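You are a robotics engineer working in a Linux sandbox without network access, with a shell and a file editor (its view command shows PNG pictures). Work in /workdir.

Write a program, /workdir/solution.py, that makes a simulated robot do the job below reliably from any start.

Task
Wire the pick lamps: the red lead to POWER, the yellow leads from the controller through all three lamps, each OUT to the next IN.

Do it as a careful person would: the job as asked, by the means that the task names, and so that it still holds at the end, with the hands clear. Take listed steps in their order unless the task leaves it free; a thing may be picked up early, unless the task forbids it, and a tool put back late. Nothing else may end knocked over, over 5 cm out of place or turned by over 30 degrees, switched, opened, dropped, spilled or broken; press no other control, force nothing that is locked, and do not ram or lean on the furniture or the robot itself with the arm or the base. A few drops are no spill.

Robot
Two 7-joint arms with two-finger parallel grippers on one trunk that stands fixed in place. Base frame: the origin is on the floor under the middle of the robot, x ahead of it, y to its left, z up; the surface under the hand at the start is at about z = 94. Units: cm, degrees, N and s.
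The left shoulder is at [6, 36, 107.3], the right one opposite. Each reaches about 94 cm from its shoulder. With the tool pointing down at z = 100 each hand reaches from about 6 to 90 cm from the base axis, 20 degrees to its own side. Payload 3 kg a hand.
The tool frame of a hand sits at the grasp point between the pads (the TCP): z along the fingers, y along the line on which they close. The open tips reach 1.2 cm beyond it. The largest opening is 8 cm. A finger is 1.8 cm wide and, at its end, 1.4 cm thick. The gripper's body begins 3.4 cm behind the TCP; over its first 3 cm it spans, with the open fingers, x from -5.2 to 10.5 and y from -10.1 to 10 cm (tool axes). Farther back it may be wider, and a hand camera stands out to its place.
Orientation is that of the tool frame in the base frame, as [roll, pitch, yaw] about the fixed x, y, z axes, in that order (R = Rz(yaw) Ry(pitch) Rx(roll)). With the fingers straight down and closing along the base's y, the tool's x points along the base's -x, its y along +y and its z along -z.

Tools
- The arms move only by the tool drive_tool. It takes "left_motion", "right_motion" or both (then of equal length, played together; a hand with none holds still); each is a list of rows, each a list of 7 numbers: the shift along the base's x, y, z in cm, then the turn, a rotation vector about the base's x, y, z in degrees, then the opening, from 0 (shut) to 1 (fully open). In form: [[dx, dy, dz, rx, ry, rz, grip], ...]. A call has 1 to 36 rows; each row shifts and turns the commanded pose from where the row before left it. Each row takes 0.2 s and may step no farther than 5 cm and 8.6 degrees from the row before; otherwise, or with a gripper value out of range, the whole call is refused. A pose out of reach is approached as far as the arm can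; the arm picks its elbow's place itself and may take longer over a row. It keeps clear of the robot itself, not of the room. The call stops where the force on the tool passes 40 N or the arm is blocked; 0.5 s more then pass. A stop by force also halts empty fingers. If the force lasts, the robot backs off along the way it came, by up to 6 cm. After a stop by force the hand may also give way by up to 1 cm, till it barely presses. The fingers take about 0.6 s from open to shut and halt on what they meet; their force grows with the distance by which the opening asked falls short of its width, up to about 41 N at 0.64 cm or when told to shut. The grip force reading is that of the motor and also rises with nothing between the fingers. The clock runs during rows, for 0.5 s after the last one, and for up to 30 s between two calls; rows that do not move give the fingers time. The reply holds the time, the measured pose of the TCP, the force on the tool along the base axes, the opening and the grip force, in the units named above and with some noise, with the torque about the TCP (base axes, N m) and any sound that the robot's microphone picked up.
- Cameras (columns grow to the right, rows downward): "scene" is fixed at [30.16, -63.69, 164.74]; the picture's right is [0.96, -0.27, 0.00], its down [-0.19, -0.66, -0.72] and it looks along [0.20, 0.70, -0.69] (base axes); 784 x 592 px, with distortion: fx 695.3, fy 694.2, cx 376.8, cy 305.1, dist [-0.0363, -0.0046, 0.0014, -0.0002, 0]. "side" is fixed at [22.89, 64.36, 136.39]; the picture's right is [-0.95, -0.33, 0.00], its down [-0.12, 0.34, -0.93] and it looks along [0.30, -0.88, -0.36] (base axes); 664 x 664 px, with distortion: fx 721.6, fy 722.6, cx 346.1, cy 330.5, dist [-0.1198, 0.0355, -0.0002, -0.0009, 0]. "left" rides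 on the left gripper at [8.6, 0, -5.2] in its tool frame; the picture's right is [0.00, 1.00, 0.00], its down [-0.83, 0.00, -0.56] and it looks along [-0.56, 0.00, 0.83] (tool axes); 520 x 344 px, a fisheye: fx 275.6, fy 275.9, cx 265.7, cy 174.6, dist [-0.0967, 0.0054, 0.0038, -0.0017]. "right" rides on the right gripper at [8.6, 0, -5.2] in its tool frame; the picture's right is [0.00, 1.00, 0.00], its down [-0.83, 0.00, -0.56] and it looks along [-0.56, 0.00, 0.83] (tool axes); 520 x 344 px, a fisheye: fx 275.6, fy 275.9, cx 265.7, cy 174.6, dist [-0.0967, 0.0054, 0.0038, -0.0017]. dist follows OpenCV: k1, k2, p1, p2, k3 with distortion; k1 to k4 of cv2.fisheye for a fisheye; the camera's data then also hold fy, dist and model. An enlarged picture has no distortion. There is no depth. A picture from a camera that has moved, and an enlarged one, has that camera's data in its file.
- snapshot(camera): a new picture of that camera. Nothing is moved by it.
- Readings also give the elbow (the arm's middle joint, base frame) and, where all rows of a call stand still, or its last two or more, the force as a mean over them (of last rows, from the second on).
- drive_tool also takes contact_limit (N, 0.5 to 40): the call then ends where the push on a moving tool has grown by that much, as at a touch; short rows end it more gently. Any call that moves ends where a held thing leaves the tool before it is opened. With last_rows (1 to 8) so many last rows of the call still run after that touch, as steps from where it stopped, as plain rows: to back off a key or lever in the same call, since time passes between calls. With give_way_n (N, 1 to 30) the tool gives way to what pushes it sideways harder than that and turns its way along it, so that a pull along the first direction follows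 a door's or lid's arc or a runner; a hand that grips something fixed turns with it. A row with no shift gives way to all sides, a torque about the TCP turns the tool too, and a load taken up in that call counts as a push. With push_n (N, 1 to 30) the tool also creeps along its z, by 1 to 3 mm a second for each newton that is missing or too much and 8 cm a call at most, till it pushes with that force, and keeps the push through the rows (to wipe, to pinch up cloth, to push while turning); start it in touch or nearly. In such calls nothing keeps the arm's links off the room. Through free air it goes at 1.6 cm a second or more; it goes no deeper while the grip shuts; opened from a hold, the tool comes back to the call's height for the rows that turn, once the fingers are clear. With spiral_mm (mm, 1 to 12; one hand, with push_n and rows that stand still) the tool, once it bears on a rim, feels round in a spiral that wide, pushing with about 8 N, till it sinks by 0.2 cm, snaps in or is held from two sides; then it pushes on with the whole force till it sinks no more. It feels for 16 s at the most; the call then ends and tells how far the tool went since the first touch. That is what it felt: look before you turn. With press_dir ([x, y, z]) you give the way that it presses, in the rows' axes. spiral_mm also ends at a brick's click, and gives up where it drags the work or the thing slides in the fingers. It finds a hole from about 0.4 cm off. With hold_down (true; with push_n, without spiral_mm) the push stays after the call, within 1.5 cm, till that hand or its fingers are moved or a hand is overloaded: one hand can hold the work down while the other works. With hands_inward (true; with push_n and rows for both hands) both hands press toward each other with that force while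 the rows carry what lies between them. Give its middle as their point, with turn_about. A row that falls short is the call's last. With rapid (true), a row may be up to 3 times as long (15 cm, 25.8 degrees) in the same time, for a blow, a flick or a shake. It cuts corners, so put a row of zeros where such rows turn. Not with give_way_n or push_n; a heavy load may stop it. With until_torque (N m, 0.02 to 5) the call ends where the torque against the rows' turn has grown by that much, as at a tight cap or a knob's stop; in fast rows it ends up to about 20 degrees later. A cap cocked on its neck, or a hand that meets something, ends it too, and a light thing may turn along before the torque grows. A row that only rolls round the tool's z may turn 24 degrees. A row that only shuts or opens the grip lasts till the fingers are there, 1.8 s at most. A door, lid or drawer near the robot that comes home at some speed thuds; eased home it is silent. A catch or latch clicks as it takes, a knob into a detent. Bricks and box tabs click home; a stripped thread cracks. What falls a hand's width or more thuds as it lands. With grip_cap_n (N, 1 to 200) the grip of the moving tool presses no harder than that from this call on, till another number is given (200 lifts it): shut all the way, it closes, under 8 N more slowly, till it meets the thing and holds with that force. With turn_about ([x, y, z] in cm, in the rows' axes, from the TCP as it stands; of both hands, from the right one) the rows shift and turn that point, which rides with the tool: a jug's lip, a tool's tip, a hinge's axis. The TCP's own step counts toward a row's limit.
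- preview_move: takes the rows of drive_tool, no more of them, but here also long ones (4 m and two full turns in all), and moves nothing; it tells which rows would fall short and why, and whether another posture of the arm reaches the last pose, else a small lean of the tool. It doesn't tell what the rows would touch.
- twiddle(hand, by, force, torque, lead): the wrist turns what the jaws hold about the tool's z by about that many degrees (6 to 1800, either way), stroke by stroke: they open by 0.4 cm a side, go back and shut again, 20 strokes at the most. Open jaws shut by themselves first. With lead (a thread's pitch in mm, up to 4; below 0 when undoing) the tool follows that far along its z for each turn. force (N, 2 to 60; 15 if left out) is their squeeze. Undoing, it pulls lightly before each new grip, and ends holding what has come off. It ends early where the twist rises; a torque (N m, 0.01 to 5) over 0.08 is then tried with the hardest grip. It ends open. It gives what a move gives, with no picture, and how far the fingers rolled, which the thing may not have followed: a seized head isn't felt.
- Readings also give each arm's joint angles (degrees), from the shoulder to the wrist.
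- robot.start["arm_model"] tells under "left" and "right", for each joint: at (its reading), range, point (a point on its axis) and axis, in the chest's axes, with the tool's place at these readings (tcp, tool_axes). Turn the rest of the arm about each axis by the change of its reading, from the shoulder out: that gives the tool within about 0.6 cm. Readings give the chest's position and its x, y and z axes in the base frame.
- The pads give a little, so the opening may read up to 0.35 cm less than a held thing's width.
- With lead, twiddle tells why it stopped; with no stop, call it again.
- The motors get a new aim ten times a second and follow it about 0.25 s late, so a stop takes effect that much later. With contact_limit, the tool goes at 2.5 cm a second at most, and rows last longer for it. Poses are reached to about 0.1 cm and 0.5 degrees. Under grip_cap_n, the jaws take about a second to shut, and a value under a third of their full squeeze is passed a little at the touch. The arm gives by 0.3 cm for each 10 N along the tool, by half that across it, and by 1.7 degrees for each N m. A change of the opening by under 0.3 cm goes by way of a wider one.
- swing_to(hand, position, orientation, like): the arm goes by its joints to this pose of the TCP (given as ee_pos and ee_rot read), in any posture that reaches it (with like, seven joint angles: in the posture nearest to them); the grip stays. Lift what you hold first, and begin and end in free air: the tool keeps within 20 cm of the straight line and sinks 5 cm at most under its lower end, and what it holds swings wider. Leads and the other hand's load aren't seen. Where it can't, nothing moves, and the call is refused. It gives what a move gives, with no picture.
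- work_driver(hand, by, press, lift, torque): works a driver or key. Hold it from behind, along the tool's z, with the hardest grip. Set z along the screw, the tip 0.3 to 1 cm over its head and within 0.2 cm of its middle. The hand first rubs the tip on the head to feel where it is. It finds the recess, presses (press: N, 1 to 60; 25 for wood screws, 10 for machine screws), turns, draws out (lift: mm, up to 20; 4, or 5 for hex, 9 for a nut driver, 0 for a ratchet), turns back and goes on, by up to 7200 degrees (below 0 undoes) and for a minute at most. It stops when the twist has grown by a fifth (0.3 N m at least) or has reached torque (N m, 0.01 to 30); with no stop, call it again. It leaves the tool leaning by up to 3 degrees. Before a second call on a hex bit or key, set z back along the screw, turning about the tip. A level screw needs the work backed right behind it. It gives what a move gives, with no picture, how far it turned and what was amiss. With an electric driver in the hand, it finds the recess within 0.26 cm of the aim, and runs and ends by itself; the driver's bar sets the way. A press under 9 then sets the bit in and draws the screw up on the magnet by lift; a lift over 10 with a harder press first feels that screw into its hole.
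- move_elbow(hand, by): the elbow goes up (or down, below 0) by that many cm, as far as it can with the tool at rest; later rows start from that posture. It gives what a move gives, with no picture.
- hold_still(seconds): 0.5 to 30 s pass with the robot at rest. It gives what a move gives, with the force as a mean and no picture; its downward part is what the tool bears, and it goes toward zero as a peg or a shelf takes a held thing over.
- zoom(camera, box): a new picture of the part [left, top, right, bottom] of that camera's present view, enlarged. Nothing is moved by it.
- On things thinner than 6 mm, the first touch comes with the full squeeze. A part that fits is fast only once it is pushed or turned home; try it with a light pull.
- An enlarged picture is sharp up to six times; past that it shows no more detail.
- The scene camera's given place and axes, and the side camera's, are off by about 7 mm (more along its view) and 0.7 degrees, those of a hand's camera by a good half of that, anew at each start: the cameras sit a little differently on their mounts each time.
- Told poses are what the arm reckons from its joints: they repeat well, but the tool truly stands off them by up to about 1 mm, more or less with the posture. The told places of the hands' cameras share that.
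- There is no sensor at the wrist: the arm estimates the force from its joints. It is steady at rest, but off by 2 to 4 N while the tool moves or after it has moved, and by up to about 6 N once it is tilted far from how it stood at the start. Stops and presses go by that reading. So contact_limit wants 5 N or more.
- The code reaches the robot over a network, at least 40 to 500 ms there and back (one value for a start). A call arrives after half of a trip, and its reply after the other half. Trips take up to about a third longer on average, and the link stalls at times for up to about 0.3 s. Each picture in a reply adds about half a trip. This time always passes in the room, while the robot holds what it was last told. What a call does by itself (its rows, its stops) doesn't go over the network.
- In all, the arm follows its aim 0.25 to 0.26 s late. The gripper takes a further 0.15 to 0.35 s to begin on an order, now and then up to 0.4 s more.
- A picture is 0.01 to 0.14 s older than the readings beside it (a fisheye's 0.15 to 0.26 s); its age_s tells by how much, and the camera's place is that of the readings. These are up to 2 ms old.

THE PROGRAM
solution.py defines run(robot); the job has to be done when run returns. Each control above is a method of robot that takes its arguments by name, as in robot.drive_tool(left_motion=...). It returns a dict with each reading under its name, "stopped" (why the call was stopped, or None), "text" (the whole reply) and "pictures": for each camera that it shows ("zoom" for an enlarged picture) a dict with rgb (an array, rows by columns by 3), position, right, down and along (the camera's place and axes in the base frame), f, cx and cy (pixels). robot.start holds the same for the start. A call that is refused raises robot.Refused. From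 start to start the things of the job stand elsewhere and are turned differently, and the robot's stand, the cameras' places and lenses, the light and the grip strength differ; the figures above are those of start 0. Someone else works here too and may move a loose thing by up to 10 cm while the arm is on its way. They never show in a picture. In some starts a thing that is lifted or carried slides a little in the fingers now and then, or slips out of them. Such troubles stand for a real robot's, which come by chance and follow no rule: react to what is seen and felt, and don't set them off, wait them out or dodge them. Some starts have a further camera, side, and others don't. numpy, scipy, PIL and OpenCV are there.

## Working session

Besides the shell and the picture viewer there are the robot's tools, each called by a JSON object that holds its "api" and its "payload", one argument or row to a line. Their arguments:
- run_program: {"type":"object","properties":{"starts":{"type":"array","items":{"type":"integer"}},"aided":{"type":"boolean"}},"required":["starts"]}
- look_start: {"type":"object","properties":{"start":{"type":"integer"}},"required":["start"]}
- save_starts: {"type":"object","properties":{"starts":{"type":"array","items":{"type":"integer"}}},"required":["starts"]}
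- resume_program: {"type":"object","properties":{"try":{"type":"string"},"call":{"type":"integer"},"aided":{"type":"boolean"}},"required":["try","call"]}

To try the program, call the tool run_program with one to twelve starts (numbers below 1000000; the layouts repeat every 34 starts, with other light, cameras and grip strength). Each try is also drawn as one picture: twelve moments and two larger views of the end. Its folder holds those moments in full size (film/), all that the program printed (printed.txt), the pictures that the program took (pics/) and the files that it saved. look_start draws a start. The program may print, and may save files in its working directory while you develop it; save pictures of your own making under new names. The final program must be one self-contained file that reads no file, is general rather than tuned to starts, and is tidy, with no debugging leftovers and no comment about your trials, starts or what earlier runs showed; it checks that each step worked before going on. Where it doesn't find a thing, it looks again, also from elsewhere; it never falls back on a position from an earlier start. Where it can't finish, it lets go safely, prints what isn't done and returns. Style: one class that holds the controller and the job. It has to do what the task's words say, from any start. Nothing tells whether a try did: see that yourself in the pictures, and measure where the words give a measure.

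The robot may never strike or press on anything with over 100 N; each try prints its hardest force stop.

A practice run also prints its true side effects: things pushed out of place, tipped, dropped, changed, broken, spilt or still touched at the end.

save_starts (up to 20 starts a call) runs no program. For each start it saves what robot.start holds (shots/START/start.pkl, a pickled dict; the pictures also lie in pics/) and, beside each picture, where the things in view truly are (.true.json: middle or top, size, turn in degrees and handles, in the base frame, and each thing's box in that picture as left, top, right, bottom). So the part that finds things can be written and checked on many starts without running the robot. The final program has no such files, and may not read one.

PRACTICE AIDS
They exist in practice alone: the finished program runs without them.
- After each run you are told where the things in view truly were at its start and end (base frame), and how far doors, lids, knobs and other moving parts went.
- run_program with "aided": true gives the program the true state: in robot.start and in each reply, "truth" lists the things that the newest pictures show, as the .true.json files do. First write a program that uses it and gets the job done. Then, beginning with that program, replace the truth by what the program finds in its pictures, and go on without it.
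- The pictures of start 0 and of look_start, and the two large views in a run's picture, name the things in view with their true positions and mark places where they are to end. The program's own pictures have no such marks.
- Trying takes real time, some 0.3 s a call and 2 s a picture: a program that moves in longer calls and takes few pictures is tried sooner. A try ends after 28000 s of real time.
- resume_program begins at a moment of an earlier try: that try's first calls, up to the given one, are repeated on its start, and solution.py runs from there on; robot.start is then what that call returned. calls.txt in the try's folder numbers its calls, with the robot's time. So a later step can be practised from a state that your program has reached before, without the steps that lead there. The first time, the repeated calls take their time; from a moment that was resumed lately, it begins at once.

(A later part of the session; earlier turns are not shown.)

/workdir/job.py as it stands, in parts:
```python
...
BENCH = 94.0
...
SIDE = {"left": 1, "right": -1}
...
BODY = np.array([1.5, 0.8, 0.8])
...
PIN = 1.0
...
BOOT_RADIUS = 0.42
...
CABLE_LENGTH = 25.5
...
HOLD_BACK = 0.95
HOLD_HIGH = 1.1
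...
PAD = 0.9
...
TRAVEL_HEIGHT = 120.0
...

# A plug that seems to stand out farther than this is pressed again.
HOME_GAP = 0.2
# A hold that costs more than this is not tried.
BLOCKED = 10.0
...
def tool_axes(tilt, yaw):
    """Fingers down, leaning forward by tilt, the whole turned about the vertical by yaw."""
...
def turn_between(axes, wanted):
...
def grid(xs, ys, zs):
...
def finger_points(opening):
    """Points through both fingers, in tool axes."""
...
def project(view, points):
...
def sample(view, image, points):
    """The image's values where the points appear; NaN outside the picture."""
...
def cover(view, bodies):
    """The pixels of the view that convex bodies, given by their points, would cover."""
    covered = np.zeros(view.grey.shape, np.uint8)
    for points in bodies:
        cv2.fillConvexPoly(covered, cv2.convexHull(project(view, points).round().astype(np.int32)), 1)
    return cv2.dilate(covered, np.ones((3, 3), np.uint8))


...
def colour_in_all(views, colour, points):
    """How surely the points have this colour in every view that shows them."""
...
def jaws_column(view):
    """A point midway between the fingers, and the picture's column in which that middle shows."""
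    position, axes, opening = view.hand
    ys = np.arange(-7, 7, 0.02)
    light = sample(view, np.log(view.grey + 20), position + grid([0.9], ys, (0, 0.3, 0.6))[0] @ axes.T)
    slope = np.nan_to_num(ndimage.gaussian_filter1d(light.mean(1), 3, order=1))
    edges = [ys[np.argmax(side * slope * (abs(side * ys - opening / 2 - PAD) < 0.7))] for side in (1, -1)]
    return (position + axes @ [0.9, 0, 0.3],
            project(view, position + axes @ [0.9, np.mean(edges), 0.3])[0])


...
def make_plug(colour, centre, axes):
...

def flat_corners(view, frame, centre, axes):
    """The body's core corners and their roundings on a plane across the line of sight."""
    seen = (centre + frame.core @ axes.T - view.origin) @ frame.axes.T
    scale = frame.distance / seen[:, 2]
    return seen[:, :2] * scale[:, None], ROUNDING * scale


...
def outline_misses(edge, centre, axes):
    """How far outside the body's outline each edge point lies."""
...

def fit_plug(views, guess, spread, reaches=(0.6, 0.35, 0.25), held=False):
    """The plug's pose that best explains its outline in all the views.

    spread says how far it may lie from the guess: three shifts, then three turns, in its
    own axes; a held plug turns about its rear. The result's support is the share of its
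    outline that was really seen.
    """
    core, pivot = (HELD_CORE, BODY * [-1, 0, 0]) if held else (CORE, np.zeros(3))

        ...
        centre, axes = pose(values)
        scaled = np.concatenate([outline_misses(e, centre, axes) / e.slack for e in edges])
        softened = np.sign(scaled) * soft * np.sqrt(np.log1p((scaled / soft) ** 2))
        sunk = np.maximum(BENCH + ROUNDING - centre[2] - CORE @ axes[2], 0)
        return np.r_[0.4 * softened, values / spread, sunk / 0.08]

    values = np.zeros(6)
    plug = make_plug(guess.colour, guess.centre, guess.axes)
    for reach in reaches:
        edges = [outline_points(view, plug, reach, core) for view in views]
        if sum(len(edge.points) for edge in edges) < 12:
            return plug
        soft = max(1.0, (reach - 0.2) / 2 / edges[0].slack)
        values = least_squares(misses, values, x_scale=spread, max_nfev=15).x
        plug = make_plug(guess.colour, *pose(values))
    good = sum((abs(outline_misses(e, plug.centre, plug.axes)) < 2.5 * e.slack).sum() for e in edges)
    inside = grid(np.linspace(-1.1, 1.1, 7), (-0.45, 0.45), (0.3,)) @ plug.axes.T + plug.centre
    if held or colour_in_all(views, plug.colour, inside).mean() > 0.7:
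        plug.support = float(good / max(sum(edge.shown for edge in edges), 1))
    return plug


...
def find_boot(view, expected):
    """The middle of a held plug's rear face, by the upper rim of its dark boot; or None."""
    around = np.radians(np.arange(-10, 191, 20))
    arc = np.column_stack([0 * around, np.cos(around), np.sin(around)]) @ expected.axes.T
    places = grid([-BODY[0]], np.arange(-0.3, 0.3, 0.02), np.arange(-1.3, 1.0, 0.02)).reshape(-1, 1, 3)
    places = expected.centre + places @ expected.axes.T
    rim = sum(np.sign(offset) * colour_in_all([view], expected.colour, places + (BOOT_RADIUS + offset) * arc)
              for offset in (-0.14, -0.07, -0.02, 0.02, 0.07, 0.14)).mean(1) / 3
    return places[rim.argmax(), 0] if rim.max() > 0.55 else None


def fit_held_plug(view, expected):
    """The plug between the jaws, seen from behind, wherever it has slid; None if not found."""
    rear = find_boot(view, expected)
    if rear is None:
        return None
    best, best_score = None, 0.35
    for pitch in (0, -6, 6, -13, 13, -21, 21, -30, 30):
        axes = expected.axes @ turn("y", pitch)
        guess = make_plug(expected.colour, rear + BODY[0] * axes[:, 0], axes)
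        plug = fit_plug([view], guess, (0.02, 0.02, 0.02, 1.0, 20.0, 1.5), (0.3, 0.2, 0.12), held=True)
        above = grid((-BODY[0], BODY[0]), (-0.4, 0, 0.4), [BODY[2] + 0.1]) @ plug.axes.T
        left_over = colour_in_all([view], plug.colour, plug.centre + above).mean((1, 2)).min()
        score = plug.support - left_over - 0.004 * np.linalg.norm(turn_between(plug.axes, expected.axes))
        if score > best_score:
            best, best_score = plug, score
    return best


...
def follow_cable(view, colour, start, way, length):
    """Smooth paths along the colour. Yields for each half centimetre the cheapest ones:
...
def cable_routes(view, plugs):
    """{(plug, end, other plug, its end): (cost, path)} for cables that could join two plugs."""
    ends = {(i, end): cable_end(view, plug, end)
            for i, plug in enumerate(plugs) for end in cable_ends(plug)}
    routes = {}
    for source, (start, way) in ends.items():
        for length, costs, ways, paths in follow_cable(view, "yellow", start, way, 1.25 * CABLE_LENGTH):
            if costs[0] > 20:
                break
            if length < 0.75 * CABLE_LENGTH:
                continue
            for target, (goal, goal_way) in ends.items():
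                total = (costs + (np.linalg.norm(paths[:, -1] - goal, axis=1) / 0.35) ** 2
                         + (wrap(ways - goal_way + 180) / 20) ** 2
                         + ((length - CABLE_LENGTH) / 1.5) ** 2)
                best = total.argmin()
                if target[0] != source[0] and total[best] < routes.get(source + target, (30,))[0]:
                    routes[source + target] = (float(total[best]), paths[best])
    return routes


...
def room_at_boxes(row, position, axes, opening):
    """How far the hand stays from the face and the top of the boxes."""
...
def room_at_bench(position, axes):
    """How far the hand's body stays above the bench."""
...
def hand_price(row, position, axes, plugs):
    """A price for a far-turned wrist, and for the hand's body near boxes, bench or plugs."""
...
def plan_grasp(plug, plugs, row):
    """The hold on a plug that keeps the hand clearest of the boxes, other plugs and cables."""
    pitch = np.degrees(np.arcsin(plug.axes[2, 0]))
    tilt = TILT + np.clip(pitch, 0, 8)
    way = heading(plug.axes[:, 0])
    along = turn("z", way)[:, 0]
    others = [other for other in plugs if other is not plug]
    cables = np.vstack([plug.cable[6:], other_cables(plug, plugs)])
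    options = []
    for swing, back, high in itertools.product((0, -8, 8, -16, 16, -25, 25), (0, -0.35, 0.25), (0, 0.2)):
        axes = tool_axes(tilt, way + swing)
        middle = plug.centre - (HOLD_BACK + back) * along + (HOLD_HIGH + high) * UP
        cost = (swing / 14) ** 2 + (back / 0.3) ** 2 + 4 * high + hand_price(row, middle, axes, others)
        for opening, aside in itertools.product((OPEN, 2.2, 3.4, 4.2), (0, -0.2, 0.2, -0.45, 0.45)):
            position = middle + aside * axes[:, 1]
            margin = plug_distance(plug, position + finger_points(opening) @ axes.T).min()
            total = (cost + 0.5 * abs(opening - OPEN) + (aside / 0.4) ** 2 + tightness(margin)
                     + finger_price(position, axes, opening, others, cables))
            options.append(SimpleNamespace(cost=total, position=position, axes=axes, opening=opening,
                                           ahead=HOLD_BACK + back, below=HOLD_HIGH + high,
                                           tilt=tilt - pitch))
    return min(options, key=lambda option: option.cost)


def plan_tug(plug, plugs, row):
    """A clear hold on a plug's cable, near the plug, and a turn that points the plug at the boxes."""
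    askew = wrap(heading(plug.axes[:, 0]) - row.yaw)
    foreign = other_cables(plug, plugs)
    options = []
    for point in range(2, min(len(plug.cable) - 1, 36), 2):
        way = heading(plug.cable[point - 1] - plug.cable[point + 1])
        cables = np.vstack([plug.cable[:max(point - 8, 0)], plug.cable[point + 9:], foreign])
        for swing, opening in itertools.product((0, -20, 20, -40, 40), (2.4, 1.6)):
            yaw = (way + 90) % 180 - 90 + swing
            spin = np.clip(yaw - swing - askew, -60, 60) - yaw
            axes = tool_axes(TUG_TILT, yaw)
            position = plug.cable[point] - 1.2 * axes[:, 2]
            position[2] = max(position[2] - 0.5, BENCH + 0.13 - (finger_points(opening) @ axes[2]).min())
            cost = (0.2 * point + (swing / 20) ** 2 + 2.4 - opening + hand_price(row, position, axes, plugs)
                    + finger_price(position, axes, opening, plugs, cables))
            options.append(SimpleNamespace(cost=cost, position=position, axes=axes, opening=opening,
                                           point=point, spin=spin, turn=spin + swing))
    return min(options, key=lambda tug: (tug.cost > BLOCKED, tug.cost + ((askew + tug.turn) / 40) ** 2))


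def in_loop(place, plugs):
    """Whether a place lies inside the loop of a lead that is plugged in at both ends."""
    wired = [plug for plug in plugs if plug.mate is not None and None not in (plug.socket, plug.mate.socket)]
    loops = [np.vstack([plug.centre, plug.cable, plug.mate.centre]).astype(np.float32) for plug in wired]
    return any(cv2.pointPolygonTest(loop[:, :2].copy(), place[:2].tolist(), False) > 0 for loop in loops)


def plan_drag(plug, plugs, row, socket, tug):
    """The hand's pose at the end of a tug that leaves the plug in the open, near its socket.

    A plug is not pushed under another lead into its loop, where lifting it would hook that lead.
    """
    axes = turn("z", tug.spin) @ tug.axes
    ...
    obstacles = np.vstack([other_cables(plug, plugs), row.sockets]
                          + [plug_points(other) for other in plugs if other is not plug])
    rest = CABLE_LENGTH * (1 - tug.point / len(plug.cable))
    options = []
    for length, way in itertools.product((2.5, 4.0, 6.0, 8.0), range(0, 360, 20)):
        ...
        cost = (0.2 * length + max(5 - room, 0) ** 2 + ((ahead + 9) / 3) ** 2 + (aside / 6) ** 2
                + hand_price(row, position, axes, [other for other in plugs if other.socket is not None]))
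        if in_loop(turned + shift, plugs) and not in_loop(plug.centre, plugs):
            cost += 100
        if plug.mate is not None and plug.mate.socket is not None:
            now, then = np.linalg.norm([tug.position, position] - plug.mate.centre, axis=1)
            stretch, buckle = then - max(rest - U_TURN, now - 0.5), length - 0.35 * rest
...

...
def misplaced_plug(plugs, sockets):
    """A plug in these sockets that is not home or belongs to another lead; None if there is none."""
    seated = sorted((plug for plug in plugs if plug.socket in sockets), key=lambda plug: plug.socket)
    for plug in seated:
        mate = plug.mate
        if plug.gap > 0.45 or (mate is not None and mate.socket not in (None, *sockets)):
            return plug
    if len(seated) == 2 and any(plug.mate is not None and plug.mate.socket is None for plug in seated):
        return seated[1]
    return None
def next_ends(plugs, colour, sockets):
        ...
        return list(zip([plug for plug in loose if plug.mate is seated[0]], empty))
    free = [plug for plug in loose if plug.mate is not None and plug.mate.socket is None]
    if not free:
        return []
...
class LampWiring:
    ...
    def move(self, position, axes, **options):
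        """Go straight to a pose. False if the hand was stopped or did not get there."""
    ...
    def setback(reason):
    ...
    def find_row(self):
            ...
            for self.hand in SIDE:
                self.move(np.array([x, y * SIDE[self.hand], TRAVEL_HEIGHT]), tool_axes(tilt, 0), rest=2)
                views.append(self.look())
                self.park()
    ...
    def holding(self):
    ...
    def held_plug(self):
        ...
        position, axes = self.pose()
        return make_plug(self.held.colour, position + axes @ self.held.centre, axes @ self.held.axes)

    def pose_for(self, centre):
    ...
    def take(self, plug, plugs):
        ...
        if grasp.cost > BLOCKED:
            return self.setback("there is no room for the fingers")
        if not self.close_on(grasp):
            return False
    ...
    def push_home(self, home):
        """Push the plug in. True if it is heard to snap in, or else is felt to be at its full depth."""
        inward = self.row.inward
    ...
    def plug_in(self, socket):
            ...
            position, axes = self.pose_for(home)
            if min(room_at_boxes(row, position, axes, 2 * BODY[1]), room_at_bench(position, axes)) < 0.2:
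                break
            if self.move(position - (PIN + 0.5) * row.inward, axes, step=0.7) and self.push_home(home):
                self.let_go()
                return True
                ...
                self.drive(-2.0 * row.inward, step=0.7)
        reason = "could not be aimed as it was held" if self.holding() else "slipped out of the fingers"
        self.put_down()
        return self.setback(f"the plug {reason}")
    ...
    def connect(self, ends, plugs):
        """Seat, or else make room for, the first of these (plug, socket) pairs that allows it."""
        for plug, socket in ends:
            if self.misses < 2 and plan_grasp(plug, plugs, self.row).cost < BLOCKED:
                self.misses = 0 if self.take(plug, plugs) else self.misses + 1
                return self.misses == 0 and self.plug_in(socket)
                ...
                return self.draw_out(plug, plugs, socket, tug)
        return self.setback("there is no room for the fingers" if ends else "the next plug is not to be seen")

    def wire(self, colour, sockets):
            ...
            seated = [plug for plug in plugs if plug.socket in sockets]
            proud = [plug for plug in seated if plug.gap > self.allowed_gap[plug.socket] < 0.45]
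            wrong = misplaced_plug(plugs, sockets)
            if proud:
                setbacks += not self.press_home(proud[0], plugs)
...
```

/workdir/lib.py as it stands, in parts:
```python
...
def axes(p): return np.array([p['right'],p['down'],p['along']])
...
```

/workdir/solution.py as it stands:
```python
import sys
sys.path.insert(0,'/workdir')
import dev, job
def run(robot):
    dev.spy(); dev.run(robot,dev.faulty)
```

```bash
cd /workdir && cp job.py job_v4.py && python - <<'E'
s=open('job.py').read()
def rep(a,b):
    global s
    assert s.count(a)==1,(s.count(a),a)
    s=s.replace(a,b)
rep("""        cv2.fillConvexPoly(covered, cv2.convexHull(project(view, points).round().astype(np.int32)), 1)
""","""        pixels = project(view, points).round().astype(np.int32)
        cv2.fillConvexPoly(covered, cv2.convexHull(pixels), 1)
""")
rep("""    light = sample(view, np.log(view.grey + 20), position + grid([0.9], ys, (0, 0.3, 0.6))[0] @ axes.T)
""","""    across = position + grid([0.9], ys, (0, 0.3, 0.6))[0] @ axes.T
    light = sample(view, np.log(view.grey + 20), across)
""")
rep("""    edges = [ys[np.argmax(side * slope * (abs(side * ys - opening / 2 - PAD) < 0.7))] for side in (1, -1)]
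""","""    edges = [ys[np.argmax(side * slope * (abs(side * ys - opening / 2 - PAD) < 0.7))]
             for side in (1, -1)]
""")
rep("""    good = sum((abs(outline_misses(e, plug.centre, plug.axes)) < 2.5 * e.slack).sum() for e in edges)
""","""    good = sum((abs(outline_misses(edge, plug.centre, plug.axes)) < 2.5 * edge.slack).sum()
               for edge in edges)
""")
rep("""    places = grid([-BODY[0]], np.arange(-0.3, 0.3, 0.02), np.arange(-1.3, 1.0, 0.02)).reshape(-1, 1, 3)
    places = expected.centre + places @ expected.axes.T
    rim = sum(np.sign(offset) * colour_in_all([view], expected.colour, places + (BOOT_RADIUS + offset) * arc)
              for offset in (-0.14, -0.07, -0.02, 0.02, 0.07, 0.14)).mean(1) / 3
""","""    rear = grid([-BODY[0]], np.arange(-0.3, 0.3, 0.02), np.arange(-1.3, 1.0, 0.02))
    places = expected.centre + rear.reshape(-1, 1, 3) @ expected.axes.T

    def colour_at(radius):
        return colour_in_all([view], expected.colour, places + radius * arc).mean(1)

    rim = np.mean([colour_at(BOOT_RADIUS + offset) - colour_at(BOOT_RADIUS - offset)
                   for offset in (0.02, 0.07, 0.14)], axis=0)
""")
rep("""        plug = fit_plug([view], guess, (0.02, 0.02, 0.02, 1.0, 20.0, 1.5), (0.3, 0.2, 0.12), held=True)
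""","""        plug = fit_plug([view], guess, (0.02, 0.02, 0.02, 1.0, 20.0, 1.5), held=True)
""")
rep("def fit_plug(views, guess, spread, reaches=(0.6, 0.35, 0.25), held=False):","def fit_plug(views, guess, spread, held=False):")
rep("    for reach in reaches:\n","    for reach in (0.3, 0.2, 0.12) if held else (0.6, 0.35, 0.25):\n")
rep("""        score = plug.support - left_over - 0.004 * np.linalg.norm(turn_between(plug.axes, expected.axes))
""","""        slid = np.linalg.norm(turn_between(plug.axes, expected.axes))
        score = plug.support - left_over - 0.004 * slid
""")
rep("""        for length, costs, ways, paths in follow_cable(view, "yellow", start, way, 1.25 * CABLE_LENGTH):
""","""        trail = follow_cable(view, "yellow", start, way, 1.25 * CABLE_LENGTH)
        for length, costs, ways, paths in trail:
""")
rep("""    for swing, back, high in itertools.product((0, -8, 8, -16, 16, -25, 25), (0, -0.35, 0.25), (0, 0.2)):
""","""    swings, backs, highs = (0, -8, 8, -16, 16, -25, 25), (0, -0.35, 0.25), (0, 0.2)
    for swing, back, high in itertools.product(swings, backs, highs):
""")
rep("""        cost = (swing / 14) ** 2 + (back / 0.3) ** 2 + 4 * high + hand_price(row, middle, axes, others)
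""","""        cost = ((swing / 14) ** 2 + (back / 0.3) ** 2 + 4 * high
                + hand_price(row, middle, axes, others))
""")
rep("""            options.append(SimpleNamespace(cost=total, position=position, axes=axes, opening=opening,
                                           ahead=HOLD_BACK + back, below=HOLD_HIGH + high,
                                           tilt=tilt - pitch))
""","""            options.append(SimpleNamespace(cost=total, position=position, axes=axes,
                                           opening=opening, tilt=tilt - pitch,
                                           ahead=HOLD_BACK + back, below=HOLD_HIGH + high))
""")
rep('''"""A clear hold on a plug's cable, near the plug, and a turn that points the plug at the boxes."""''',
    '''"""A clear hold on a cable, near its plug, and a turn that points the plug at the boxes."""''')
rep("""            position[2] = max(position[2] - 0.5, BENCH + 0.13 - (finger_points(opening) @ axes[2]).min())
            cost = (0.2 * point + (swing / 20) ** 2 + 2.4 - opening + hand_price(row, position, axes, plugs)
""","""            lowest = BENCH + 0.13 - (finger_points(opening) @ axes[2]).min()
            position[2] = max(position[2] - 0.5, lowest)
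            cost = (0.2 * point + (swing / 20) ** 2 + 2.4 - opening
                    + hand_price(row, position, axes, plugs)
""")
rep("""    return min(options, key=lambda tug: (tug.cost > BLOCKED, tug.cost + ((askew + tug.turn) / 40) ** 2))
""","""    return min(options,
               key=lambda tug: (tug.cost > BLOCKED, tug.cost + ((askew + tug.turn) / 40) ** 2))
""")
rep("""    wired = [plug for plug in plugs if plug.mate is not None and None not in (plug.socket, plug.mate.socket)]
    loops = [np.vstack([plug.centre, plug.cable, plug.mate.centre]).astype(np.float32) for plug in wired]
    return any(cv2.pointPolygonTest(loop[:, :2].copy(), place[:2].tolist(), False) > 0 for loop in loops)
""","""    loops = [np.vstack([plug.centre, plug.cable, plug.mate.centre])[:, :2].astype(np.float32)
             for plug in plugs if plug.socket is not None and mate_is_seated(plug)]
    return any(cv2.pointPolygonTest(loop, place[:2].tolist(), False) > 0 for loop in loops)
""")
rep("""def flat_corners(view""","""def mate_is_seated(plug):
    return plug.mate is not None and plug.mate.socket is not None


def mate_is_loose(plug):
    return plug.mate is not None and plug.mate.socket is None


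def flat_corners(view""")
rep("""                + hand_price(row, position, axes, [other for other in plugs if other.socket is not None]))
""","""                + hand_price(row, position, axes, seated))
""")
rep("""    rest = CABLE_LENGTH * (1 - tug.point / len(plug.cable))
""","""    seated = [other for other in plugs if other.socket is not None]
    rest = CABLE_LENGTH * (1 - tug.point / len(plug.cable))
""")
rep("""        if plug.mate is not None and plug.mate.socket is not None:
            now, then""","""        if mate_is_seated(plug):
            now, then""")
rep('''    """A plug in these sockets that is not home or belongs to another lead; None if there is none."""
    seated = sorted((plug for plug in plugs if plug.socket in sockets), key=lambda plug: plug.socket)
    for plug in seated:
        mate = plug.mate
        if plug.gap > 0.45 or (mate is not None and mate.socket not in (None, *sockets)):
            return plug
    if len(seated) == 2 and any(plug.mate is not None and plug.mate.socket is None for plug in seated):
''','''    """A plug in these sockets that is not home or belongs to another lead, or else None."""
    seated = [plug for plug in plugs if plug.socket in sockets]
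    for plug in seated:
        if plug.gap > LOOSE_GAP or (mate_is_seated(plug) and plug.mate.socket not in sockets):
            return plug
    if len(seated) == 2 and any(mate_is_loose(plug) for plug in seated):
''')
rep("    free = [plug for plug in loose if plug.mate is not None and plug.mate.socket is None]\n","    free = [plug for plug in loose if mate_is_loose(plug)]\n")
rep("""                self.move(np.array([x, y * SIDE[self.hand], TRAVEL_HEIGHT]), tool_axes(tilt, 0), rest=2)
""","""                place = np.array([x, y * SIDE[self.hand], TRAVEL_HEIGHT])
                self.move(place, tool_axes(tilt, 0), rest=2)
""")
rep("""        return make_plug(self.held.colour, position + axes @ self.held.centre, axes @ self.held.axes)
""","""        held = self.held
        return make_plug(held.colour, position + axes @ held.centre, axes @ held.axes)
""")
rep('"""Push the plug in. True if it is heard to snap in, or else is felt to be at its full depth."""','"""Push the plug in. True if it is heard to snap in, or is felt to be at full depth."""')
rep("""            if min(room_at_boxes(row, position, axes, 2 * BODY[1]), room_at_bench(position, axes)) < 0.2:
                break
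            if self.move(position - (PIN + 0.5) * row.inward, axes, step=0.7) and self.push_home(home):
""","""            room = room_at_boxes(row, position, axes, 2 * BODY[1])
            if min(room, room_at_bench(position, axes)) < 0.2:
                break
            aimed = self.move(position - (PIN + 0.5) * row.inward, axes, step=0.7)
            if aimed and self.push_home(home):
""")
rep("""        reason = "could not be aimed as it was held" if self.holding() else "slipped out of the fingers"
""","""        reason = "could not be aimed as it was held" if self.holding() else "slipped out"
""")
rep("""        return self.setback("there is no room for the fingers" if ends else "the next plug is not to be seen")
""","""        return self.setback("there is no room for the fingers")
""")
rep('''that allows it."""
''','''that allows it."""
        if not ends:
            return self.setback("the next plug is not to be seen")
''')
rep("""# A plug that seems to stand out farther than this is pressed again.
HOME_GAP = 0.2
""","""# A plug that seems to stand out this far is pressed again; that far, it is plugged in anew.
HOME_GAP = 0.2
LOOSE_GAP = 0.45
""")
rep("""            proud = [plug for plug in seated if plug.gap > self.allowed_gap[plug.socket] < 0.45]
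""","""            proud = [plug for plug in seated
                     if self.allowed_gap[plug.socket] < min(plug.gap, LOOSE_GAP)]
""")
open('job.py','w').write(s)
E
awk 'length>100{print FILENAME":"FNR": "length": "$0}' job.py
python - <<'E'
import ast,re
s=open('/workdir/job.py').read(); t=ast.parse(s)
names=[n.name for n in ast.walk(t) if isinstance(n,(ast.FunctionDef,ast.ClassDef))]+[x.id for n in t.body if isinstance(n,ast.Assign) for x in n.targets]
print('unused:',[n for n in names if len(re.findall(r'\b'+n+r'\b',s))<2])
for f in ast.walk(t):
    if isinstance(f,ast.FunctionDef):
        st={n.id for n in ast.walk(f) if isinstance(n,ast.Name) and isinstance(n.ctx,ast.Store)}|{a.arg for a in f.args.args}
        ld={n.id for n in ast.walk(f) if isinstance(n,ast.Name) and isinstance(n.ctx,ast.Load)}
        u=st-ld-{'_','self'}
        if u: print(f.name,u)
E
sed -i 's/g=fit_plug(\[v\],args\[0\],(0.25,0.3,0.8,1,20,1.5),(.4,.25,.12),True); print(d,n,desc(g),.|.,p and desc(p),.|.,desc(res))/g=args[0]; print(d,n,p and desc(p),"|",res and desc(res))/' t18.py; python t18.py 018 | tail -12; python t16.py 018_start33:173 017_start778:126
```

```text
unused: ['__init__']
runs/018_start498 191 y [54.52, -11.85, 96.66] ypr [0.2, 16.0, -0.0] s0.69 | y [54.52, -11.85, 96.66] ypr [0.2, 16.0, -0.0] s0.69
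56 mean [-0.01  0.02  0.06 -0.56  0.69  0.43  0.42  0.43  0.42  0.43] 
sd [0.08 0.01 0.07 2.21 0.08 0.03 0.03 0.03 0.03 0.03] 
min [ -0.14  -0.01  -0.14 -15.98   0.5    0.2    0.2    0.2    0.2    0.2 ] 
max [0.36 0.04 0.2  2.65 0.84 0.46 0.44 0.44 0.44 0.46]
start33 173 y [54.4, -1.26, 94.82] ypr [9.3, -0.0, 4.1] s0.80 64.7 0.5s | tug 0.4 pt 2 yaw 8 spin -9 turn -9 shift [ 0.7 -3.9  0.8] 0.3s
start778 126 y [57.63, -11.2, 94.81] ypr [13.3, -0.1, 3.2] s0.87 159.4 0.5s | tug 1.6 pt 8 yaw 4 spin -13 turn -13 shift [2.3 0.9 0.8] 0.4s
```

```bash
cd /workdir && cp solution.py stub_faulty.py && cp job.py solution.py && grep -n "^import\|^from\|open(" solution.py
```

```text
6:import itertools
7:from types import SimpleNamespace
9:import cv2
10:import numpy as np
11:from scipy import ndimage
12:from scipy.optimize import least_squares
13:from scipy.spatial.transform import Rotation
```

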